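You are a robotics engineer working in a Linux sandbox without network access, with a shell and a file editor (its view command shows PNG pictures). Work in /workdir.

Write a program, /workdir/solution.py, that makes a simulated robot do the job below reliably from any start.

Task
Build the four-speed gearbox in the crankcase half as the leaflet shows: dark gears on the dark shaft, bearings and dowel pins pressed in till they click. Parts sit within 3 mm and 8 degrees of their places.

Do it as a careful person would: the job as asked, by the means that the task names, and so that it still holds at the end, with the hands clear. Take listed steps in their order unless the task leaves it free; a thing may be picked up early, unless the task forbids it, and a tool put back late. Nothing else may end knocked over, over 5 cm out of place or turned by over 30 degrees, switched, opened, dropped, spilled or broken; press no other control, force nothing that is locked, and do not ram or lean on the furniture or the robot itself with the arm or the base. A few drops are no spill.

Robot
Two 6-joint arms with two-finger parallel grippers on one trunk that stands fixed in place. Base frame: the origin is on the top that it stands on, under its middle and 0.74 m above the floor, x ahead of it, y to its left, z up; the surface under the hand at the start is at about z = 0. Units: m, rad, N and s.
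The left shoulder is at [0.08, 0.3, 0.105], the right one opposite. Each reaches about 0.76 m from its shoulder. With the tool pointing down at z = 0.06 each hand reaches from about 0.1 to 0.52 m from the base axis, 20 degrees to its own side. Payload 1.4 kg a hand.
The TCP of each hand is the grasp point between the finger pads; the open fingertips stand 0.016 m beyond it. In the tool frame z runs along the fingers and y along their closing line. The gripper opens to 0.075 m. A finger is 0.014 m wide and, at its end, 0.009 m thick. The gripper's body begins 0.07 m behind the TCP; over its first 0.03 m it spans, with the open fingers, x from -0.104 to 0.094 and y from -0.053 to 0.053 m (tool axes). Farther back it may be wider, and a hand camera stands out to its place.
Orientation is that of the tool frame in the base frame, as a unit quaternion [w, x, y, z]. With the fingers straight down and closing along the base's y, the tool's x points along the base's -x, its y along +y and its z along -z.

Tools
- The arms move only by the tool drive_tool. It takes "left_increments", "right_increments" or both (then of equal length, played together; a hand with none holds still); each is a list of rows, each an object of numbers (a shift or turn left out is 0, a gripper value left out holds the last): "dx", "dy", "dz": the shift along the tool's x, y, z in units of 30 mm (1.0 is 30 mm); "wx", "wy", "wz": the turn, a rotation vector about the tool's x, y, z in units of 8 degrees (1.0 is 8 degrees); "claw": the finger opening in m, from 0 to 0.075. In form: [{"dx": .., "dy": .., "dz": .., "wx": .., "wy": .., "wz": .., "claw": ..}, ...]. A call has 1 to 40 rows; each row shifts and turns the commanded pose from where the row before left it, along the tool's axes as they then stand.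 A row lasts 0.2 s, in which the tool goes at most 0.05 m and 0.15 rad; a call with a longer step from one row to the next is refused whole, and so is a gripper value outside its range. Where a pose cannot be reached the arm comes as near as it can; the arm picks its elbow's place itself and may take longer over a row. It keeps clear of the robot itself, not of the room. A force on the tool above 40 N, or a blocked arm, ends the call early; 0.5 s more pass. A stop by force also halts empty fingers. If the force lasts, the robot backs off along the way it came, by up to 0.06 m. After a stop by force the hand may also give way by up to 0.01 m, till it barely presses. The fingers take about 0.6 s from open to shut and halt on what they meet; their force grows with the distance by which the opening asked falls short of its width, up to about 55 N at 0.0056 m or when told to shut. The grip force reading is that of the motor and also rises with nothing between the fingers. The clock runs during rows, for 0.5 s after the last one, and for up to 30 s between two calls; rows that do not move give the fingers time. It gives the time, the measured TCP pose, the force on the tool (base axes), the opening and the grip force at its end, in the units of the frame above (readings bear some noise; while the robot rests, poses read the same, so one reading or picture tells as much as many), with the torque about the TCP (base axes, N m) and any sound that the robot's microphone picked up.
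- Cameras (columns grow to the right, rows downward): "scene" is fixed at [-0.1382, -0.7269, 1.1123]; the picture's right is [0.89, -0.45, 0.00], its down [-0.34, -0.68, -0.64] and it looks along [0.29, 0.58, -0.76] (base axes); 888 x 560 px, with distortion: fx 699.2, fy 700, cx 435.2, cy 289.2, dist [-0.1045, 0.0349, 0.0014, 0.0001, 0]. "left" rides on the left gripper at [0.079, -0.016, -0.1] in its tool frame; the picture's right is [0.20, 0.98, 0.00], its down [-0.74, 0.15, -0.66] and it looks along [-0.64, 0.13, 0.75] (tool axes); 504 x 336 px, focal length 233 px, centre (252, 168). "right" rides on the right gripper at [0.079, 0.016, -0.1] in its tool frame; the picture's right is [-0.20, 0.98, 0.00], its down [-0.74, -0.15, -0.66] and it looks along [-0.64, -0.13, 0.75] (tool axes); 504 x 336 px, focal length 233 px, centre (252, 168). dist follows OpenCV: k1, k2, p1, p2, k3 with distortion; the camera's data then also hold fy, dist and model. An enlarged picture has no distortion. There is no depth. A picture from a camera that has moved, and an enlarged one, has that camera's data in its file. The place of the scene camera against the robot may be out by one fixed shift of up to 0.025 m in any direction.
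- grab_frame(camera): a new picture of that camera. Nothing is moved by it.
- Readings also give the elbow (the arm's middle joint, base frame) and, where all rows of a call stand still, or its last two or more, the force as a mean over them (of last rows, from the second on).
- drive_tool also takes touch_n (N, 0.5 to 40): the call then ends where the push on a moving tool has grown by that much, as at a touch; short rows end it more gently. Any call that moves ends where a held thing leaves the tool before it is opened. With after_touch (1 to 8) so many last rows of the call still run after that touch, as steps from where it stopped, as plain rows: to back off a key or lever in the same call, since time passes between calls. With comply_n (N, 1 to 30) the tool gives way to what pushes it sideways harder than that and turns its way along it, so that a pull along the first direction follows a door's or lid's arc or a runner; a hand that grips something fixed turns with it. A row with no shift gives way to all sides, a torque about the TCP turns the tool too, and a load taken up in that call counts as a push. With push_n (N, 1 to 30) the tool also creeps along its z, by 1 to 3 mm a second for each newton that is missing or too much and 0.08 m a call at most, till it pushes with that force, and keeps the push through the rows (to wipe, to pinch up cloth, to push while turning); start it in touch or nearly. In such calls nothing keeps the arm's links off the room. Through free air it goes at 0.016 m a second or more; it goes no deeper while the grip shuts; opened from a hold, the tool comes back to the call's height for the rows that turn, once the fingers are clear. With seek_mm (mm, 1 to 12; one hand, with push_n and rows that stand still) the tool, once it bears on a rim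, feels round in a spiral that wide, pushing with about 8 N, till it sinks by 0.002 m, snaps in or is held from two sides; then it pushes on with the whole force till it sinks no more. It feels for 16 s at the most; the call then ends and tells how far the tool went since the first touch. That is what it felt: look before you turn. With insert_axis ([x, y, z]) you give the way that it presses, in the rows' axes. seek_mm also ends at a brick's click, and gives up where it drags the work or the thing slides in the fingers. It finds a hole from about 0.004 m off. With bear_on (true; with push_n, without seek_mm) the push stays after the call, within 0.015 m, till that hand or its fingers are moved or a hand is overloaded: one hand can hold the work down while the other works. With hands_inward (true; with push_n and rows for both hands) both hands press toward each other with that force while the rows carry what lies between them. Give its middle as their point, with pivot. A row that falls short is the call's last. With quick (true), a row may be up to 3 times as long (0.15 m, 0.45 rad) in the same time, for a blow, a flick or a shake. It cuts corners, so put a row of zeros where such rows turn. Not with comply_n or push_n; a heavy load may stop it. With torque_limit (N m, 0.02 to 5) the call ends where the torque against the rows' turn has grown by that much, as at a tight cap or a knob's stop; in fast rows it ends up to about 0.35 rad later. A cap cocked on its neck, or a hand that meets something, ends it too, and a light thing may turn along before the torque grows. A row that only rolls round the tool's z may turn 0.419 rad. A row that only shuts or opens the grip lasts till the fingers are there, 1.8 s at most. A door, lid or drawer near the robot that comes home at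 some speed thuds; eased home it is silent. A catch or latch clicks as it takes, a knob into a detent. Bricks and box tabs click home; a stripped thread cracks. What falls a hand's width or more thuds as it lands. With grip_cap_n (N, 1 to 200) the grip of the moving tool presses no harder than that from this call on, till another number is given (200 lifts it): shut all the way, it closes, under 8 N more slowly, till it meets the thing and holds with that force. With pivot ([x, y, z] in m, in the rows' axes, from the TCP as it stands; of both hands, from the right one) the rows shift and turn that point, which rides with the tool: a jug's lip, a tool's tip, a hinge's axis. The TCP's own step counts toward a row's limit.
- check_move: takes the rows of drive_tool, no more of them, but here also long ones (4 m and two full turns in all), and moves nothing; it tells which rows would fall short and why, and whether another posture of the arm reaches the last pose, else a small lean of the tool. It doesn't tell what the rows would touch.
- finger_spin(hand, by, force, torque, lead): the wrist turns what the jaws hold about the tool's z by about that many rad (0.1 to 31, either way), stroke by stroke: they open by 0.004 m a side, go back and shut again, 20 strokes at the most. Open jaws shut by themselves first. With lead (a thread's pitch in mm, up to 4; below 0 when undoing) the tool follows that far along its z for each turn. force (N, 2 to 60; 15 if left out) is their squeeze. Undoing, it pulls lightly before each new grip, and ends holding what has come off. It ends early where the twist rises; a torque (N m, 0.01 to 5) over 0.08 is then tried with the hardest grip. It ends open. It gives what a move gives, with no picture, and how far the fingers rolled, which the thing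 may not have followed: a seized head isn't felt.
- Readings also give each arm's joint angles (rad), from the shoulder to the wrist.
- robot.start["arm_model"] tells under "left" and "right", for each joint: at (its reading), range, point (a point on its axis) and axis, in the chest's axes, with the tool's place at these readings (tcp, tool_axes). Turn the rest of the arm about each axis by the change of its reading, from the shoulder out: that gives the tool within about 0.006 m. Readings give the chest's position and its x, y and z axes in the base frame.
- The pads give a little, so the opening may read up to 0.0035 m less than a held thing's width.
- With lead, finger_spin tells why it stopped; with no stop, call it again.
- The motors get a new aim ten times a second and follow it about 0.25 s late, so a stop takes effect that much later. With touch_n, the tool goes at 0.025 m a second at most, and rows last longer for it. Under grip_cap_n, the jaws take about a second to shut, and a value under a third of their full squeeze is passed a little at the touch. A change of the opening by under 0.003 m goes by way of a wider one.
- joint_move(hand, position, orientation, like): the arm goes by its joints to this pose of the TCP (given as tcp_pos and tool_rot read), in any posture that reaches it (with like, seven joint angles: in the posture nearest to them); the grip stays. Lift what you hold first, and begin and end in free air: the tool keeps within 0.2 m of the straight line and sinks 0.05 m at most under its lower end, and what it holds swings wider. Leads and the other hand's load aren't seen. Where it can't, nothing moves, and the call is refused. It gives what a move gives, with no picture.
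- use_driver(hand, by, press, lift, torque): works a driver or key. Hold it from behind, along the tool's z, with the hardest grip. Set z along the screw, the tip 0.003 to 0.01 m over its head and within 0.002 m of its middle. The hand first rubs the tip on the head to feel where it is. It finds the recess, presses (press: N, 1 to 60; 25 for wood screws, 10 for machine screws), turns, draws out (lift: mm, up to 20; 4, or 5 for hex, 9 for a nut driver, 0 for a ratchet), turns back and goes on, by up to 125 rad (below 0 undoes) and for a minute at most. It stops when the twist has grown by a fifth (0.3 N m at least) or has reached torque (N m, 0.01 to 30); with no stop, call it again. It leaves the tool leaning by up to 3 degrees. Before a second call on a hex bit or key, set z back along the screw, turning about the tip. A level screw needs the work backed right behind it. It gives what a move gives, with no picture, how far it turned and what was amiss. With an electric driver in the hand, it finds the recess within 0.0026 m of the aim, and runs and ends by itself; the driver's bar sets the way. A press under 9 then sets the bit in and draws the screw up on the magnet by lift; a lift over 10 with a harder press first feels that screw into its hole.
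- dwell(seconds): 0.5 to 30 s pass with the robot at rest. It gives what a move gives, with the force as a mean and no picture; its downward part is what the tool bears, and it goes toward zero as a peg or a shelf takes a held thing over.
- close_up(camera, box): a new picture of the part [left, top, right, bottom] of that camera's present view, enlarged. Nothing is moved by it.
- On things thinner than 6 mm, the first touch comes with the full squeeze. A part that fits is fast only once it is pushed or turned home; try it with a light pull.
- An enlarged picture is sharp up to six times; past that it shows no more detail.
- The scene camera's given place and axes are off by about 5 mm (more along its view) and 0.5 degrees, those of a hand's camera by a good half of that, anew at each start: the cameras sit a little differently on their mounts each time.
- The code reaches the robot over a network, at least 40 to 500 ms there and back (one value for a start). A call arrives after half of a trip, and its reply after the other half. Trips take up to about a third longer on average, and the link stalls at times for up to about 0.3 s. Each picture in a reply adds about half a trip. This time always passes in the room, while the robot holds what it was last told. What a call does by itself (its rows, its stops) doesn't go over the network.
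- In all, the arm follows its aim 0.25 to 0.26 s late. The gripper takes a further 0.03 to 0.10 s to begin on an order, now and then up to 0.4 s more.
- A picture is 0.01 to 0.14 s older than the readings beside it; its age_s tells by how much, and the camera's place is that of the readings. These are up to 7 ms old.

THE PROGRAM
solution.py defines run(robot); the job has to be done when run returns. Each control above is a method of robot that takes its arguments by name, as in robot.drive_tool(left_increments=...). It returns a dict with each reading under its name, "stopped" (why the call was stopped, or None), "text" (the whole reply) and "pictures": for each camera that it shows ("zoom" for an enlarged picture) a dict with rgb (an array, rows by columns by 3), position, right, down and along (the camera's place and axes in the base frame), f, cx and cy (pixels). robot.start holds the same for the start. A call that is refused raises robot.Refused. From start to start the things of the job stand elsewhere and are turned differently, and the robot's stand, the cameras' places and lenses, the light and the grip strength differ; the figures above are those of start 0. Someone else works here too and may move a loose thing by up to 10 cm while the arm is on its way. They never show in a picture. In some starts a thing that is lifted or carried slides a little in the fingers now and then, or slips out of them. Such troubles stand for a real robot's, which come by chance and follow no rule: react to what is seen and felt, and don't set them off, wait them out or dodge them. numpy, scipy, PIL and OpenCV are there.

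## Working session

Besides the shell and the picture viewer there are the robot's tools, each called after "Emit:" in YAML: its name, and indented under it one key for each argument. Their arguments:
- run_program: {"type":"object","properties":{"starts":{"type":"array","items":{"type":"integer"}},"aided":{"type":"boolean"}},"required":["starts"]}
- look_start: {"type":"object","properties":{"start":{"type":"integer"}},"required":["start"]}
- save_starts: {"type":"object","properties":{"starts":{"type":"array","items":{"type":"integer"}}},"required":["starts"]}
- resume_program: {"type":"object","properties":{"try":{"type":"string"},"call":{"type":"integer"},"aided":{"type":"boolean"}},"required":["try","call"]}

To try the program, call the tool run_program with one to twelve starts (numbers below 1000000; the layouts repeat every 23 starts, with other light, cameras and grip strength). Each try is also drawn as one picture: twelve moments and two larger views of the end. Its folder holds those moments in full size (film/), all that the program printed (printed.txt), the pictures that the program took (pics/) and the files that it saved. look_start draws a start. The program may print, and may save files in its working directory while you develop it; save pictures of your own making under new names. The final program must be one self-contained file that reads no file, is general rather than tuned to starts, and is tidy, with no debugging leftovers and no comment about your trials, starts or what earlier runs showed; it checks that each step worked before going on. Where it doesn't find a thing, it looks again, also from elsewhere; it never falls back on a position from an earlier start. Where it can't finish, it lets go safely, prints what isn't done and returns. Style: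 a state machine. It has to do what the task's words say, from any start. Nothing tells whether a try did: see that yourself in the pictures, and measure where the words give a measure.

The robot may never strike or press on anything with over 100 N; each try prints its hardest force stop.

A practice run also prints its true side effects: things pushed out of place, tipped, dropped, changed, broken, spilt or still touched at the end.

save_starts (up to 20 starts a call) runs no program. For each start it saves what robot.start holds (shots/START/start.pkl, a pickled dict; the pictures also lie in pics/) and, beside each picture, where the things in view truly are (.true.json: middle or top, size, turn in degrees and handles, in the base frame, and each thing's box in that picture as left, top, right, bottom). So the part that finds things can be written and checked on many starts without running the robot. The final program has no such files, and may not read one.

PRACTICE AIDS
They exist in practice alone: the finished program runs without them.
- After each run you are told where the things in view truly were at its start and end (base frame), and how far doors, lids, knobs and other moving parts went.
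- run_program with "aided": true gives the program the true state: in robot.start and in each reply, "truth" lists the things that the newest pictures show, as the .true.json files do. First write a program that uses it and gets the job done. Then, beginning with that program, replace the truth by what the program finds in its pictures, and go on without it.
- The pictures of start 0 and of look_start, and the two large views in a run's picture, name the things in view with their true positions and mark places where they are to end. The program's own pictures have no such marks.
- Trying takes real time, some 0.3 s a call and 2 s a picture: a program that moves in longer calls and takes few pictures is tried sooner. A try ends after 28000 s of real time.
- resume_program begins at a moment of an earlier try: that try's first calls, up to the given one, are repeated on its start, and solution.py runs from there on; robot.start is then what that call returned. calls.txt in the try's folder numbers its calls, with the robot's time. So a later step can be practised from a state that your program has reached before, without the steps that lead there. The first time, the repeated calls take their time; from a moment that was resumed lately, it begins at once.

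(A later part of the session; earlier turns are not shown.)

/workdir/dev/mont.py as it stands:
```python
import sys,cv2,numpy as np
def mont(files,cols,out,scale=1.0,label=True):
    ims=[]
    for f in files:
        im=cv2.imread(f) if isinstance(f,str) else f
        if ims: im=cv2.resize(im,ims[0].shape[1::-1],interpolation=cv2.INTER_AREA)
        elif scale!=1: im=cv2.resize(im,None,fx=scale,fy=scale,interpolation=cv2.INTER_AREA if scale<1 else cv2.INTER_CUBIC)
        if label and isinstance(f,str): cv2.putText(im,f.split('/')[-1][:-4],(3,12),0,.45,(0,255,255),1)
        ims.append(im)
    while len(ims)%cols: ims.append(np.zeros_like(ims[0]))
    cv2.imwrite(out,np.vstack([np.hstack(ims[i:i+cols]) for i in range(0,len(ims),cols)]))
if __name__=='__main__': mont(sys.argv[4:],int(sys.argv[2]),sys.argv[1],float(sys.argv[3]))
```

```bash
cd /workdir && cat src/e_arm.py src/f_planner.py src/g_search.py
```

```text
# ---------------------------------------------------------------- the robot

DOWN = about(1, np.pi)
JOINT_LOW = np.array([-2.583, -1.535, 0.035, -1.535, 0.035, -2.059])
JOINT_HIGH = np.array([3.019, 2.059, 3.054, 1.535, 3.106, 2.059])
UPPER_ARM, FOREARM, WRIST, TOOL = 0.264, np.array([0.245, 0, 0.06]), 0.074, np.array([0.044, 0, 0.1662])
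WIDEST = 0.075
TIP_BACK, TIP_FRONT, TIP = -5.5 * MM, 5 * MM, 15.3 * MM


def shoulder(side):
    return np.array([0.06, 0.3 * side, 0.105])


def links(side, joints):
    """The frames of the upper arm, the forearm, the wrist and the tool."""
    q = np.moveaxis(joints, -1, 0)
    upper = pose(shoulder(side)) @ about(2, -side * q[0]) @ pose([0.02, 0, 0]) @ about(1, q[1])
    fore = upper @ pose(UPPER_ARM * UP) @ about(1, q[2] - np.pi / 2)
    wrist = fore @ pose(FOREARM) @ about(1, q[3] - np.pi / 2) @ pose(-WRIST * UP)
    return upper, fore, wrist, wrist @ about(0, side * (q[4] - np.pi / 2)) @ about(2, side * q[5]) @ DOWN @ pose(TOOL)


def solve(side, frames):
    """The joint angles for these tool frames; not a number where they are out of reach."""
    x, y, z = np.moveaxis(apply(frames, -TOOL) - shoulder(side), -1, 0)
    yaw = np.arctan2(y, x)
    hand = about(2, -yaw) @ frames @ DOWN
    pitch = np.arctan2(hand[..., 0, 2], hand[..., 2, 2])
    out, up, reach = np.hypot(x, y) - 0.02 + WRIST * np.sin(pitch), z + WRIST * np.cos(pitch), np.linalg.norm(FOREARM)
    cosine = (out ** 2 + up ** 2 - UPPER_ARM ** 2 - reach ** 2) / (2 * UPPER_ARM * reach)
    bend = np.arccos(np.where(np.abs(cosine) <= 1, cosine, np.nan))
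    lift = np.arctan2(out, up) - np.arctan2(reach * np.sin(bend), UPPER_ARM + reach * cosine)
    elbow = bend + np.arctan2(FOREARM[2], FOREARM[0])
    return np.stack([-side * yaw, lift, elbow, pitch + np.pi - lift - elbow,
                     np.pi / 2 - side * np.arcsin(np.clip(hand[..., 1, 2], -1, 1)),
                     side * np.arctan2(hand[..., 1, 0], hand[..., 1, 1])], -1)


def joint_room(joints):
    """How far a posture is from the nearest joint limit or from the stretched elbow."""
    room = np.minimum(joints - JOINT_LOW, JOINT_HIGH - joints).min(-1)
    return np.nan_to_num(np.minimum(room, 0.5 * (joints[..., 2] - 0.45)), nan=-1.0)


class Fingers:
    """The two fingers as the hand camera sees them, in the tool frame."""
    SECTIONS = [(15.3, -5.5, 3.3), (-12, -31, 8), (-45, -75, 22), (-61, -95, 25)]
    middle = np.zeros(3)
    grain, teeth = 0.5 * MM, 0

    def __init__(self, opening):
        self.half = opening / 2 / MM
        self.pieces = [Convex([(x, side * (self.half + y), z) for z, back, thick in pair
                               for x in (back, 5) for y in (0, thick)])
                       for side in (-1, 1) for pair in zip(self.SECTIONS, self.SECTIONS[1:])]

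    def edges(self, eye):
        curves = []
        for side in (-1, 1):
            lines = [[(4.7, 3.3, 13.8), (4.7, 8.0, -12), (4.7, 22.1, -45.2)], [(5, 1, 15.3), (5, 2.4, 15.3)]]
            if side * eye[1] < (self.half - 2) * MM:
                lines += [[(3.5, 0, 14.5), (-4.5, 0, 14.5)], [(-9.9, 0, 11.8), (-42, 1.4, -25.2)]]
            if abs(eye[1] - side * self.half * MM) > 2 * MM:
                lines.append([(4.7, 0, 13.8), (4.7, 2.3, -35.2)])
            curves += [polyline((np.array(line) + [0, self.half, 0]) * [MM, side * MM, MM], 1.2 * MM) for line in lines]
        return joined(curves)

    def hides(self, points, eye, margin):
        return np.any([piece.hides(points, eye, margin) for piece in self.pieces], 0)


class Calibration:
    """Learns from things seen with the hand camera how far the arm truly is from its readings.

    Its values are the joints' offsets and gains, the wrist's sag, the stand's pose and a local rest at the tool."""
    REST = np.array([0, 0.4, 1.3, 1.4, np.pi / 2, 0])
    LOCAL = np.r_[[1.0 * MM] * 3, [0.3 * DEG] * 3]
    SPREAD = np.r_[np.array([0.6, 0.5, 0.5, 2.5, 1.8, 2.5] + [0.5] * 6 + [1.0]) * DEG,
                   np.array([18, 18, 4]) * MM, np.array([0.4, 0.7, 0.4]) * DEG, LOCAL]

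    def __init__(self, side):
        self.side, self.values, self.covariance = side, np.zeros(len(self.SPREAD)), np.diag(self.SPREAD ** 2)
        self.learnt_at = None

    def offsets(self, joints, values):
        offsets = values[:6] + values[6:12] * np.sin(joints - self.REST)
        offsets[..., 3] += values[12] * np.sin(joints[..., 1:4].sum(-1))
        return offsets

    def stand(self, values):
        return nudged(pose(shoulder(self.side)), values[13:19]) @ pose(-shoulder(self.side))

    def tool(self, joints, values=None):
        values = self.values if values is None else values
        return nudged(self.stand(values) @ links(self.side, joints + self.offsets(joints, values))[-1], values[19:])

    def joints(self, frames):
        local = nudged(np.eye(4), self.values[19:])
        true = solve(self.side, inverse(self.stand(self.values)) @ frames @ inverse(local))
        return true - self.offsets(true - self.offsets(true, self.values), self.values)

    def learn(self, joints, seen, expected, noise):
        """A Kalman update: the thing with this pose in the tool frame stands at expected."""
        def miss(values):
            return twist_between(expected, self.tool(joints, values) @ seen)
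        if self.learnt_at is not None:
            kept = np.r_[np.ones(19), np.full(6, 0.95 * np.exp(-np.linalg.norm(joints - self.learnt_at) / 0.25))]
            self.values = self.values * kept
            self.covariance = self.covariance * np.outer(kept, kept) + np.diag((1 - kept ** 2) * self.SPREAD ** 2)
        values = self.values
        for _ in range(2):
            slope = np.stack([(miss(values + 1e-6 * step) - miss(values)) / 1e-6 for step in np.eye(len(values))], 1)
            surprise = miss(values) + slope @ (self.values - values)
            total = slope @ self.covariance @ slope.T + noise
            excess = max(0.0, surprise @ np.linalg.solve(total, surprise) / 12 - 1)
            covariance = self.covariance + np.diag(np.r_[np.zeros(19), excess * self.LOCAL ** 2])
            gain = covariance @ slope.T @ np.linalg.inv(slope @ covariance @ slope.T + noise)
            values = self.values - gain @ surprise
        self.values, self.covariance, self.learnt_at = values, covariance - gain @ slope @ covariance, joints


class Interrupted(Exception):
    """A move ended early."""


class Arm:
    """One arm with its gripper and camera. Frames are in the bench frame, as calibrated so far."""
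    DEAD_BAND = np.array([4.5, 16, 9, 10, 9, 7]) * 1e-3
    LEVERS = np.array([0.4, 0.35, 0.35, 0.24, 0.17, 0.05])

    def __init__(self, robot, name):
        self.robot, self.name, self.side = robot, name, 1 if name == "left" else -1
        self.calibration = Calibration(self.side)
        self.note(robot.start)
        self.aim, self.heading = self.joints, np.zeros(6)
        self.lens = View(robot.start["pictures"][name])
        self.stated_mount = inverse(links(self.side, self.joints)[-1]) @ self.lens.pose
        self.mount = self.stated_mount

    def note(self, reply):
        w, x, y, z = reply[self.name + "_tool_rot"]
        self.joints = solve(self.side, pose(reply[self.name + "_tcp_pos"], Rotation.from_quat([x, y, z, w]).as_matrix()))
        self.opening = reply[self.name + "_gripper_width"]
        self.reply = reply

    @property
    def tool(self):
        return self.calibration.tool(self.joints)

    def joints_for(self, frames):
        return self.calibration.joints(frames)

    def send(self, rows, **options):
        """Plays rows; after a stop or a push the robot aims anew from where it stands."""
        self.note(self.robot.drive_tool(**{self.name + "_increments": rows}, **options))
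        if self.reply["stopped"] or "push_n" in options:
            self.aim, self.heading = self.joints, np.zeros(6)
        return self.reply["stopped"]

    def follow(self, path, opening=None, rest=0, free=True, **options):
        """Drives through joint postures, leading each joint by its friction; free tells that nothing is touched."""
        aims, last = [self.aim], self.joints
        for joints in path:
            self.heading = np.clip(self.heading + (joints - last) * self.LEVERS / (0.3 * MM), -1, 1)
            aims.append(joints + self.DEAD_BAND * self.heading)
            last = joints
        frames = links(self.side, np.array(aims))[-1]
        rows = []
        for start, end in zip(frames, frames[1:]):
            twist = twist_between(start, end)
            count = int(max(np.linalg.norm(twist[:3]) / 0.049, np.linalg.norm(twist[3:]) / 0.148)) + 1
            stations = between(start, end, np.linspace(0, 1, count + 1))
            for here, there in zip(stations, stations[1:]):
                step = twist_between(here, there) / np.repeat([0.03, 8 * DEG], 3)
                rows.append(dict(zip(("dx", "dy", "dz", "wx", "wy", "wz"), map(float, step))))
        rows += [{} for _ in range(rest)]
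        if opening is not None:
            rows[0]["claw"] = float(min(opening, WIDEST))
        self.aim = aims[-1]
        for first in range(0, len(rows), 40):
            if self.send(rows[first:first + 40], **options):
                raise Interrupted(self.reply["stopped"])
        if free:
            self.aim = self.joints + self.DEAD_BAND * self.heading

    def line(self, goal, stride=0.01, **options):
        """Moves the tool straight to a frame."""
        twist = twist_between(self.tool, goal)
        count = int(max(np.linalg.norm(twist[:3]), 0.2 * np.linalg.norm(twist[3:])) / stride) + 1
        path = self.joints_for(between(self.tool, goal, np.arange(1, count + 1) / count))
        if joint_room(path[-1]) < -0.1 or np.isnan(path).any():
            raise Interrupted("out of reach")
        self.follow(np.clip(path, JOINT_LOW + 0.02, JOINT_HIGH - 0.02), **options)

    def miss(self, goal, point):
        return apply(self.tool, point) - apply(goal, point)

    def settle(self, goal, tolerance, point=TIP * UP, tries=6):
        """Nudges the joints till a point of the tool is within tolerance (sideways, up) of where the goal has it."""
        for _ in range(tries):
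            miss = self.miss(goal, point)
            if np.hypot(*miss[:2]) < tolerance[0] and abs(miss[2]) < tolerance[1]:
                return True
            self.line(goal, rest=1)
        return False

    def grip(self, opening):
        self.send([{"claw": float(min(opening, WIDEST))}])

    def look(self, points=None):
        """A picture from the hand camera, enlarged round these points if they are given."""
        self.lens.pose = self.tool @ self.mount
        view = take_picture(self.robot, self.name, self.lens, points)
        self.joints = solve(self.side, view.pose @ inverse(self.stated_mount))
        view.pose, view.blockers = self.tool @ self.mount, [(Fingers(self.opening), self.tool)]
        return view

    def find_fingers(self):
        """Measures where the camera truly sits from the outline of the fingers."""
        for view in (self.lens, self.look()):
            view.pose, view.blockers = self.mount, []
            fit = locate(view, Fingers(self.opening), np.eye(4), [4 * MM] * 3 + [0.3 * DEG] * 3, 8 * MM)
            if fit.quality > 0.55:
                self.mount = inverse(fit.frame) @ self.mount
                return

    def learn(self, views, fit, expected, doubt):
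        """Improves the calibration by a fit of a thing known to stand at expected; the views and fit move along."""
        before = self.tool
        noise = np.linalg.inv(fit.information + np.diag([1e3] * 3 + [1.0] * 3)) + np.diag(np.square(doubt))
        self.calibration.learn(self.joints, inverse(before) @ fit.frame, expected, noise)
        change = self.tool @ inverse(before)
        fit.frame = change @ fit.frame
        for view in views:
            view.pose = change @ view.pose
            view.blockers = [(Fingers(self.opening), self.tool)]


def take_picture(robot, camera, whole, points):
    """The camera's picture, enlarged as far as these points allow; whole is a full view from the same place."""
    if points is not None:
        pixels = np.clip(whole.project(np.asarray(points)), 0, whole.size)
        low, high = pixels.min(0), pixels.max(0)
        share = max(((high - low) / whole.size).max(), 1 / 6)
        if share < 0.9:
            corner = np.clip((low + high - share * whole.size) / 2, 0, (1 - share) * whole.size)
            box = [int(round(value)) for value in (*corner, *(corner + share * whole.size))]
            return View(robot.close_up(camera=camera, box=box)["pictures"]["zoom"])
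    return View(robot.grab_frame(camera=camera)["pictures"][camera])
# ---------------------------------------------------------------- room to move

def column(frame, top, radius=0.0, half=(0.0, 0.0), slope=0.0):
    """An obstacle that rises from the bench: a rounded box in plan, whose top may slope along its x."""
    return [*frame[:2, 3], np.arctan2(frame[1, 0], frame[0, 0]), *half, radius, top, slope]


def gaps(columns, balls):
    """How far each ball (x, y, z, radius) is beside and above each column."""
    x, y, yaw, half_u, half_v, radius, top, slope = columns.T.astype(np.float32)
    balls = balls.astype(np.float32)[..., None]
    dx, dy = balls[..., 0, :] - x, balls[..., 1, :] - y
    u, v = dx * np.cos(yaw) + dy * np.sin(yaw), dy * np.cos(yaw) - dx * np.sin(yaw)
    beside = np.hypot(np.maximum(np.abs(u) - half_u, 0), np.maximum(np.abs(v) - half_v, 0)) - radius
    above = balls[..., 2, :] - top - slope * np.clip(u, -half_u, half_u)
    return beside - balls[..., 3, :], above - balls[..., 3, :]


def clearances(columns, beside, above):
    """The distance from each column to the nearest ball."""
    above = above / np.hypot(1, columns[:, 7]).astype(np.float32)
    return np.where(above > 0, np.hypot(np.maximum(beside, 0), above), np.maximum(beside, above)).min(-2)


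def hand_balls(side, opening):
    """Balls that cover the fingers, the gripper's body and its camera, in the tool frame."""
    half, balls = opening / 2 / MM, []
    heights, backs, thicknesses = np.array(Fingers.SECTIONS[::-1]).T
    for z in (15.3, 9, 2, -5, -12, -20, -28, -36, -45, -53):
        back, thick = np.interp(z, heights, backs), max(np.interp(z, heights, thicknesses), 6)
        balls += [(x, sign * (half + y), z, 0) for x in np.linspace(back, 5, int((5 - back) / 11) + 2)
                  for y in (0, thick) for sign in (-1, 1)]
    wide = max(49, half + 21)
    balls += [(x, y, -66, 5) for x in np.linspace(-99, 5, 11) for y in np.linspace(-wide, wide, 11)]
    balls += [(x, y, -85, 10) for x in (-94, -47, 0) for y in (-43, 0, 43)]
    balls += [(-44, 0, z, 32) for z in (-110, -140)] + [(-44, 0, -175, 45), (79, -16 * side, -111, 17)]
    balls += [(x, -x * side / 5, -117, 6) for x in (0, 15, 30, 45, 58)]
    return np.array(balls) * MM


def part_balls(shape, frame):
    balls = []
    for radius, low, high in shape.drums:
        if high - low > 3 * radius:
            balls += [(0, 0, z, radius) for z in np.linspace(low + radius, high - radius, 6)]
        else:
            balls += [(*point, 0) for z in (low, high) for point in circle(radius, z, np.inf)[0]]
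    return moved_balls(frame, np.array(balls))


def moved_balls(frames, balls):
    centres = apply(frames, balls[:, :3])
    return np.concatenate([centres, np.broadcast_to(balls[:, 3:], centres[..., :1].shape)], -1)


class Bench:
    """What is known to be on the bench."""
    CARD_WIDTH, CARD_DEPTH, CARD_HEIGHT = 0.44, 0.19, 0.27

    def __init__(self):
        self.case = self.card = self.holder = None
        self.loose, self.built = [], []

    def columns(self, without=None):
        columns = [column(np.eye(4), 0, 5.0), column(np.eye(4), 1.0, 0.05)]
        for side in (-1, 1):
            foot = pose(shoulder(side))
            columns += [column(foot, 0.15, 0.045), column(foot, 0.004, half=(0.036, 0.1))]
        x, y, half_x, half_y, top = np.array(Case.BOARD) * MM
        columns.append(column(self.case @ pose([x, y, 0]), top, half=(half_x, half_y)))
        for start, end in zip(CASE.outline * MM, np.roll(CASE.outline, 1, 0) * MM):
            wall = self.case @ pose([*(start + end) / 2, 0]) @ about(2, np.arctan2(*(end - start)[::-1]))
            columns.append(column(wall, Case.RIM * MM, 3 * MM, (np.linalg.norm(end - start) / 2, 0)))
        for hole, (_, _, top, _, radius) in Case.HOLES.items():
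            columns.append(column(self.case @ CASE.spot(hole, 0), top * MM, radius * MM))
        half = np.array([self.CARD_DEPTH, self.CARD_WIDTH]) / 2
        columns.append(column(self.card @ pose([half[0], 0, 0]), self.CARD_HEIGHT / 2, 3 * MM, half,
                              self.CARD_HEIGHT / self.CARD_DEPTH))
        columns.append(column(self.card @ pose([self.CARD_DEPTH + 0.2, 0, 0]), 2.0, half=(0.2, 2.0)))
        if self.holder is not None:
            columns.append(column(self.holder, 0.015, 2 * MM, (0.11, 0.045)))
        for part in self.loose + self.built:
            if part is not without:
                for radius, low, high in part.shape.drums:
                    ends = apply(part.frame, [low * UP, high * UP])
                    run = ends[1] - ends[0]
                    columns.append(column(pose(ends.mean(0)) @ about(2, np.arctan2(run[1], run[0])),
                                          ends[:, 2].max() + radius * np.sin(lean(part.frame)), radius,
                                          (np.hypot(*run[:2]) / 2, 0)))
        return np.array(columns)

    def blockers(self, without=None):
        return [(CASE, self.case)] + [(part.shape, part.frame) for part in self.loose + self.built if part is not without]


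def near(columns, points, distance):
    beside, _ = gaps(columns, np.c_[points, np.zeros(len(points))])
    return columns[beside.min(0) < distance]


TILTS = np.array([-15, -10, -5, 0, 5, 10, 15, 20, 25, 30, 34, 38, 42]) * DEG
SPINS = np.arange(-180, 180, 12) * DEG
PICK_PLAY, RELEASE_PLAY, MARGIN = 7 * MM, 4 * MM, 2.2 * MM


def standing_holds(kind):
    """The poses in the tool frame of a part that is gripped standing, with the tool tilted by each of TILTS."""
    holds = []
    for tilt in TILTS:
        across = (-0.5 + 6 * np.sin(tilt)) * MM
        corner = max((TIP_BACK - across) * np.sin(tilt), (TIP_FRONT - across) * np.sin(tilt))
        holds.append(inverse(pose((kind.grip + corner) * UP) @ about(1, -tilt) @ DOWN @ pose([-across, 0, -TIP])))
    return np.array(holds)


@dataclass
class Rating:
    """For each hold and each of SPINS: the cost of bringing the part there, and how far above it the hand must stop."""
    cost: np.ndarray
    short: np.ndarray


def rate(arm, bench, goal, holds, opening, rise, sights, without=None, allowed=0.0):
    """Rates the ways of holding a part at goal; the hand must be free to rise, and should see the sights."""
    frames = goal @ about(2, SPINS) @ inverse(holds)[:, None]
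    joints = arm.joints_for(frames)
    room = np.minimum(joint_room(joints), joint_room(arm.joints_for(raised(frames, rise))))
    cost, short = np.full(room.shape, np.inf), np.zeros(room.shape)
    columns = near(bench.columns(without), goal[None, :3, 3], 0.17)
    balls, blockers = hand_balls(arm.side, opening), bench.blockers(without)
    blockers = [(shape, inverse(frame)) for shape, frame in blockers if np.linalg.norm(frame[:2, 3] - goal[:2, 3]) < 0.15]
    for index in zip(*np.nonzero(room > 0.03)):
        beside, above = gaps(columns, moved_balls(frames[index], balls))
        short[index] = max(0.0, np.where(beside < MARGIN, MARGIN - above, 0).max())
        if short[index] > allowed:
            continue
        crowding = np.exp(-clearances(columns, beside, above + short[index]) / (6 * MM)).sum()
        eye = apply(raised(frames[index], rise) @ arm.mount, np.zeros(3))
        hidden = np.any([shape.hides(apply(back, sights), apply(back, eye), -MM) for shape, back in blockers]
                        + [np.zeros(len(sights), bool)], 0).mean()
        twisted = (joints[index][5] / 2.5) ** 2 + (joints[index][4] - np.pi / 2) ** 2
        cost[index] = 3 * crowding + short[index] / (8 * MM) + 2 * hidden + twisted + 2 * np.exp(-room[index] / 0.06)
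    return Rating(cost, short)


def aloft(arm, frame, height, radius):
    """The joints for a frame brought up to a height and in to a radius, pitched outward as far as that needs."""
    outward = (frame[:3, 3] - shoulder(arm.side)) * [1, 1, 0]
    place = frame[:3, 3] - unit(outward) * max(np.linalg.norm(outward) - radius, 0) + max(height - frame[2, 3], 0) * UP
    frames = np.array([pose(place, rotation(np.cross(unit(outward), UP) * pitch) @ frame[:3, :3])
                       for pitch in np.arange(0, 80, 4) * DEG])
    joints = arm.joints_for(frames)
    return joints[np.argmax(np.minimum(joint_room(joints), 0.04))]


def paced(arm, corners):
    """Postures along a chain of corners, one for each row, starting and ending slowly."""
    fine = np.vstack([np.linspace(start, end, 30) for start, end in zip(corners, corners[1:])])
    frames = links(arm.side, fine)[-1]
    shifts = np.linalg.norm(np.diff(frames[:, :3, 3], axis=0), axis=1)
    turns = np.linalg.norm(np.diff(frames[:, :3, :3], axis=0), axis=(1, 2)) / np.sqrt(2)
    rows = np.r_[0, np.cumsum(np.maximum(shifts / 0.036, turns / 0.115) + 1e-9)]
    count = int(rows[-1]) + 3
    pace = np.minimum(np.minimum(np.arange(count), np.arange(count)[::-1]) + 1, 3.0)
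    stations = np.cumsum(pace) / pace.sum() * rows[-1]
    return np.stack([np.interp(stations, rows, angles) for angles in fine.T], 1)


def route(arm, bench, goal, balls):
    """A path to the goal posture that goes up, across above all loose things and down again."""
    start, end, columns = arm.tool, arm.calibration.tool(goal), bench.columns()
    hang = max(frame[2, 3] - apply(frame, balls[:, :3])[:, 2].min() for frame in (start, end))
    short_hop = np.linalg.norm(start[:2, 3] - end[:2, 3]) < 0.05
    best, best_slack = None, -np.inf
    for height in [0.0] * short_hop + [0.135 + hang, 0.165 + hang, 0.2 + hang]:
        for radius in (1.0, 0.33):
            corners = [arm.joints, aloft(arm, start, height, 1.0), aloft(arm, start, height, radius),
                       aloft(arm, end, height, radius), aloft(arm, end, height, 1.0), goal]
            if np.isnan(corners).any():
                continue
            path = paced(arm, corners)
            stations = np.vstack([arm.joints, (np.vstack([arm.joints, path[:-1]]) + path) / 2, path])
            frames = arm.calibration.tool(stations)
            nearby = near(columns, frames[:, :3, 3], 0.17)
            clear = np.array([clearances(nearby, *gaps(nearby, moved_balls(frame, balls))).min() for frame in frames])
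            wanted = np.minimum.reduce([np.full(len(clear), 0.025)] + [
                clear[index] - 3 * MM + 0.15 * np.linalg.norm(frames[:, :3, 3] - frames[index, :3, 3], axis=1)
                for index in (0, -1)])
            slack = (clear - wanted).min()
            if slack >= 0:
                return path
            if slack > best_slack:
                best, best_slack = path, slack
    if best is None:
        raise Interrupted("no way there")
    return best
# ---------------------------------------------------------------- finding parts

GRID = 4 * MM
ON_BENCH = np.array([3 * MM, 3 * MM, 4 * MM, 0.6 * DEG, 0.6 * DEG, 1])


def tint_scores(view, kind, feet):
    """For parts standing at these places: is the kind's tint at its marks, and not beside its outline?"""
    away = unit((feet - view.eye) * [1, 1, 0])[:, None]
    aside = np.cross(away, UP)
    shape, tall = kind.shape, kind.shape.height > 30 * MM
    beside = [(side * (radius + 5 * MM), 0, height) for radius, low, high in (shape.drums[:3] if tall else shape.drums[-1:])
              for height in np.arange(high - 2 * MM, low, -25 * MM) for side in (-1, 1)]
    beside += [(0, (shape.drums[0][0] if tall else shape.radius) + 6 * MM, shape.height), (0, -shape.radius - 6 * MM, 0)]
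    beside = np.array(beside)
    outside = feet[:, None] + beside[:, :1] * aside + beside[:, 1:2] * away + beside[:, 2:] * UP
    inside = view.tinted(feet[:, None] + kind.marks, TINTS[kind.tint]).mean(1)
    return inside * (1 - view.tinted(outside, TINTS[kind.tint]).mean(1))


def weigh(view, name, fit):
    """The evidence that a fit gives for a kind of part: outline explained, given that the tint agrees."""
    kind = KINDS[name]
    whole = len(kind.shape.edges(apply(inverse(fit.frame), view.eye))[0])
    marks = apply(fit.frame, kind.marks)
    marks = marks[view.sees(marks)]
    if fit.count < 0.55 * whole or not len(marks) or view.tinted(marks[None], TINTS[kind.tint]).mean() < 0.25:
        return 0.0
    return max(fit.quality - 0.45, 0) * fit.count * kind.shape.spacing / MM


def detect(view, region, names):
    """The standing parts of these kinds that a view shows within a region (a grid of places on the bench)."""
    parts = []
    shown = view.contains(view.project(region + 0.02 * UP), -10)
    for name in names:
        kind = KINDS[name]
        feet = region + (HOLDER_FOOT if name in IN_HOLDER else 0) * UP
        scores = np.zeros(region.shape[:2], np.float32)
        if shown.any():
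            scores[shown] = np.concatenate([tint_scores(view, kind, chunk) for chunk in np.array_split(feet[shown], 4)])
        scores = 0.5 * scores + 0.5 * cv2.blur(scores, (3, 3))
        peaks = (scores >= cv2.dilate(scores, np.ones((7, 7)))) & (scores > 0.2)
        feet = feet[peaks][np.argsort(-scores[peaks])]
        for foot in feet[view.sees(feet + kind.shape.height * 0.8 * UP)][:8]:
            fit = locate(view, kind.shape, pose(foot), ON_BENCH, 8 * MM, 2, level=True)
            parts.append(Part(name, fit.frame, weigh(view, name, fit)))
    return [part for part in parts if part.evidence > 0]
```

```bash
cd /workdir && cat dev/common.py dev/t3.py dev/s1.py dev/s2.py dev/data.py; cat shots/0/pics/*scene*.true.json | head -c 3500
```

```text
import sys,pickle,json,glob,time
sys.path.insert(0,'/workdir/dev')
for _f in sorted(glob.glob('/workdir/src/*.py')): exec(compile(open(_f).read(),_f,'exec'))
np.set_printoptions(precision=2,suppress=True,linewidth=170)
from mont import mont
def loadp(path):
    j=json.load(open(path+'.json'));j['rgb']=cv2.imread(path+'.png')[...,::-1].copy();return j
def loadv(path): return View(loadp(path))
def draw(v,F,P,up=1,col=(255,0,255),im=None):
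    if im is None: im=cv2.resize(np.clip(v.rgb[...,::-1],0,255).astype(np.uint8),None,fx=up,fy=up,interpolation=cv2.INTER_CUBIC)
    for u in (v.project(apply(F,P))+.5)*up-.5:
        if abs(u).max()<5000: cv2.circle(im,(int(u[0]*8),int(u[1]*8)),6,col,-1,cv2.LINE_AA,3)
    return im
TRUE={'shaft bearing':'bearing','dark main shaft':'main shaft','bright counter shaft':'counter shaft','kick starter shaft':'kick shaft','white-ringed bright gear':'white bright gear',
'red-ringed bright gear':'red bright gear','red-ringed dark gear':'red dark gear','yellow-ringed bright gear':'yellow bright gear','yellow-ringed dark gear':'yellow dark gear',
'blue-ringed bright gear':'blue bright gear','blue-ringed dark gear':'blue dark gear','spacer ring':'spacer ring','bronze bush':'bronze bush','shift drum':'shift drum','dowel pin':'dowel pin'}
from common import *
class R: pass
cases=pickle.load(open('dev/cases.pkl','rb'))
i=int(sys.argv[1]);r=R();r.start=pickle.load(open(f'shots/{i}/start.pkl','rb'))
arms=[Arm(r,h) for h in('left','right')]
b=Bench();b.case=pose([*cases[i][:2,3],0]);b.card=b.case@pose([.185,0,0])
for st in leaflet_steps():
    k=KINDS[st.kind];H=standing_holds(k);goal=b.case@st.spot;t=time.time()
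    sights=apply(b.case@CASE.spot(st.hole,st.entry),circle(.008,0,np.inf)[0])
    for arm in arms:
        ra=rate(arm,b,goal,H,k.width+2*RELEASE_PLAY,st.depth+.014,sights,allowed=.03 if st.threaded else 0.002)
        j=ra.cost.argmin(1);c=ra.cost.min(1)
        if np.isfinite(c).any(): print(st.kind[:13].ljust(13),st.hole[:4],arm.name[0],' '.join(f'{np.degrees(TILTS[n]):.0f}:{c[n]:.1f}/{np.degrees(SPINS[j[n]]):.0f}'+(f'/{ra.short[n,j[n]]*1000:.0f}' if ra.short[n,j[n]]>.0005 else '') for n in range(len(c)) if np.isfinite(c[n]) and n not in(1,4,6)))
    b.built.append(Part(st.kind,goal))
print(time.time()-t)
from common import *
def sweep(view,shape,frames,radius,count):
    found=[]
    for F in frames:
        mid=apply(F,shape.middle)
        if not view.contains(view.project(mid),-20): continue
        sc=view.scale(mid);px=view.project(mid)
        for score,shift in best_shifts(view,shape,F,radius*sc,1,2):
            found.append((score,pose(view.on_plane(px+shift,mid[2])-mid)@F))
    found.sort(key=lambda e:-e[0]);return found[:count]
ims=[];res={}
for i in range(12):
    s=pickle.load(open(f'shots/{i}/start.pkl','rb'));v=View(s['pictures']['scene']);t=time.time()
    fr=[pose([x,y,0])@about(2,a*DEG) for x in (.28,.44) for y in np.arange(-.56,.4,.16) for a in range(-24,25,6)]
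    c=sweep(v,CASE,fr,.09,6)
    fits=[refine([v],CASE,F,[.01,.01,.005,.01,.01,.1],2) for _,F in c];f=max(fits,key=lambda f:f.quality);res[i]=f.frame
    print(i,np.array([x[0] for x in c]),np.array([x.quality for x in fits]),f.frame[:3,3]*1000,round(np.degrees(np.arctan2(f.frame[1,0],f.frame[0,0]))),v.eye,round(time.time()-t,1))
    g=np.stack(np.meshgrid(np.arange(.55,-.55,-.002)+f.frame[1,3],np.arange(.85,-.05,-.002)),-1)[...,::-1];P=np.concatenate([g,0*g[...,:1]],-1)
    px=v.project(P.reshape(-1,3)).reshape(*g.shape);im=sample(v.rgb,px)[...,::-1].astype(np.uint8).copy()
    for x in (.5,.6,.7): cv2.line(im,(0,int((.85-x)/.002)),(550,int((.85-x)/.002)),(255,0,255),1)
    for y in (-.2,0,.2): cv2.line(im,(int((.55-y)/.002),0),(int((.55-y)/.002),450),(255,0,255),1)
    ims.append(im)
mont(ims,4,'dev/a.png',.9);pickle.dump(res,open('dev/cases.pkl','wb'))
from common import *
import data
cases=pickle.load(open('dev/cases.pkl','rb'))
for r in data.RUNS[int(sys.argv[1]):int(sys.argv[2])]:
    i=int(r.split('start')[1]);C=cases[i];K=[t for t in json.load(open(r+'/known.json')) if t['name'] in TRUE]
    g=np.stack(np.meshgrid(np.arange(.06,.72,GRID),C[1,3]+np.arange(-.5,.47,GRID),[0]),-1)[:,:,0]
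    card=Convex([(x,y,z) for x,z in((200,0),(370,0),(370,270)) for y in(-210,210)])
    al=[];t0=time.time()
    for p in data.pics(r):
        if p['tag']!='tile': continue
        v=loadv(p['file']);v.blockers=[(CASE,C),(card,C)];al+=[(d,p['file'][-8:-5]) for d in detect(v,g,KINDS)]
    al.sort(key=lambda d:-d[0].evidence);groups=[]
    for d in al:
        for G in groups:
            if np.linalg.norm(G[0][0].place-d[0].place)<.025: G.append(d);break
        else: groups.append([d])
    print(r,round(time.time()-t0),len(al));used=[]
    for G in groups:
        d,fl=G[0];t=min(K,key=lambda t:np.linalg.norm(t['centre'][:2]-d.place));e=d.frame[:3,3]-[*t['centre'][:2],t['foot_top_z'][0]]
        o=[x[0] for x in G if x[0].name!=d.name][:1];near=np.linalg.norm(e)<.04
        if near and TRUE[t['name']]==d.name: used.append(t);print(f'{d.name}:{d.evidence:.0f}'+''.join(f'({x.name} {x.evidence:.0f})' for x in o),end=', ')
        else: print('\n  ',d.name,fl,round(d.evidence),(d.place*1000).round(),'WRONG '+t['name'] if near else '??',end=' | ')
    print('\n  missed',[(t['name'],t['centre']) for t in K if t not in used])
import glob,pickle,json,numpy as np,cv2
from vis0 import *
def pics(run):
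    log=pickle.load(open(run+'/log.pkl','rb'))
    fs=[f for f in sorted(glob.glob(run+'/pics/*.png')) if '/000_' not in f]
    ls=[l for l in log if l['pics']]
    assert len(fs)==len(ls),(len(fs),len(ls))
    return [dict(file=f[:-4],tag=l['tag'],cam=l['args']['camera'],state=l['state'],truth=l['truth']) for f,l in zip(fs,ls)]
RUNS=sorted(glob.glob('/workdir/runs/005_start*'))
def zooms(name):
    out=[]
    for r in RUNS:
        for p in pics(r):
            if p['tag'].startswith('{'):
                t=json.loads(p['tag'])
                if name in t['name']: p['t']=t;p['run']=r;out.append(p)
    return out
{"time_s": 0.0, "things": [{"name": "dark main shaft", "centre": [0.454, -0.117, 0.054], "size": [0.02, 0.02, 0.096], "yaw": -103.0, "tilt": 0, "foot_top_z": [0.006, 0.102]}, {"name": "bright counter shaft", "centre": [0.442, -0.17, 0.054], "size": [0.017, 0.017, 0.096], "yaw": -103.0, "tilt": 0, "foot_top_z": [0.006, 0.102], "box": [577, 322, 589, 349]}, {"name": "shift drum", "centre": [0.491, 0.189, 0.041], "size": [0.032, 0.032, 0.081], "yaw": 25.0, "tilt": 0, "foot_top_z": [0.0, 0.081], "box": [500, 197, 516, 226]}, {"name": "kick starter shaft", "centre": [0.128, -0.043, 0.055], "size": [0.032, 0.032, 0.109], "yaw": -97.0, "tilt": 0, "foot_top_z": [0.0, 0.109], "box": [394, 324, 412, 366]}, {"name": "white-ringed bright gear", "centre": [0.428, 0.307, 0.008], "size": [0.059, 0.059, 0.015], "yaw": 132.0, "tilt": 0, "foot_top_z": [0.0, 0.015], "box": [444, 189, 471, 210]}, {"name": "red-ringed bright gear", "centre": [0.2, 0.047, 0.008], "size": [0.05, 0.05, 0.015], "yaw": -175.0, "tilt": 0, "foot_top_z": [0.0, 0.015], "box": [404, 301, 430, 325]}, {"name": "red-ringed dark gear", "centre": [0.488, 0.405, 0.008], "size": [0.029, 0.029, 0.015], "yaw": -76.0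, "tilt": 0, "foot_top_z": [0.0, 0.015]}, {"name": "yellow-ringed bright gear", "centre": [0.221, 0.172, 0.008], "size": [0.044, 0.044, 0.015], "yaw": -97.0, "tilt": 0, "foot_top_z": [0.0, 0.015], "box": [389, 258, 412, 278]}, {"name": "yellow-ringed dark gear", "centre": [0.314, 0.418, 0.008], "size": [0.035, 0.035, 0.015], "yaw": 12.0, "tilt": 0, "foot_top_z": [0.0, 0.015], "box": [385, 178, 401, 192]}, {"name": "blue-ringed bright gear", "centre": [0.218, 0.43, 0.008], "size": [0.038, 0.038, 0.015], "yaw": -145.0, "tilt": 0, "foot_top_z": [0.0, 0.015], "box": [345, 187, 363, 202]}, {"name": "blue-ringed dark gear", "centre": [0.232, 0.308, 0.008], "size": [0.041, 0.041, 0.015], "yaw": -35.0, "tilt": 0, "foot_top_z": [0.0, 0.015], "box": [370, 218, 390, 234]}, {"name": "spacer ring", "centre": [0.245, -0.255, 0.005], "size": [0.026, 0.026, 0.01], "yaw": 31.0, "tilt": 0, "foot_top_z": [0.0, 0.01], "box": [505, 416, 520, 431]}, {"name": "bronze bush", "centre": [0.127, -0.142, 0.007], "size": [0.024, 0.024, 0.014], "yaw": 177.0, "tilt": 0, "foot_top_z": [0.0, 0.014], "box": [419, 391, 432, 406]}, {"name": "spacer ring", "centre": [0.175, -0.056, 0.005], "size": [0.026, 0.026, 0.01], "yaw": 90.0, "tilt": 0, "foot_top_z": [0.0, 0.01], "box": [421, 349, 435, 362]}, {"name": "bronze bush", "centre": [0.198, -0.154, 0.007], "size": [0.024, 0.024, 0.014], "yaw": -169.0, "tilt": 0, "foot_top_z": [0.0, 0.014], "box": [456, 382, 468, 397]}, {"name": "shaft bearing", "centre": [0.252, -0.108, 0.005], "size": [0.032, 0.032, 0.009], "yaw": -18.0, "tilt": 0, "foot_top_z": [0.0, 0.009], "box": [468, 353, 484, 369]}]}
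```

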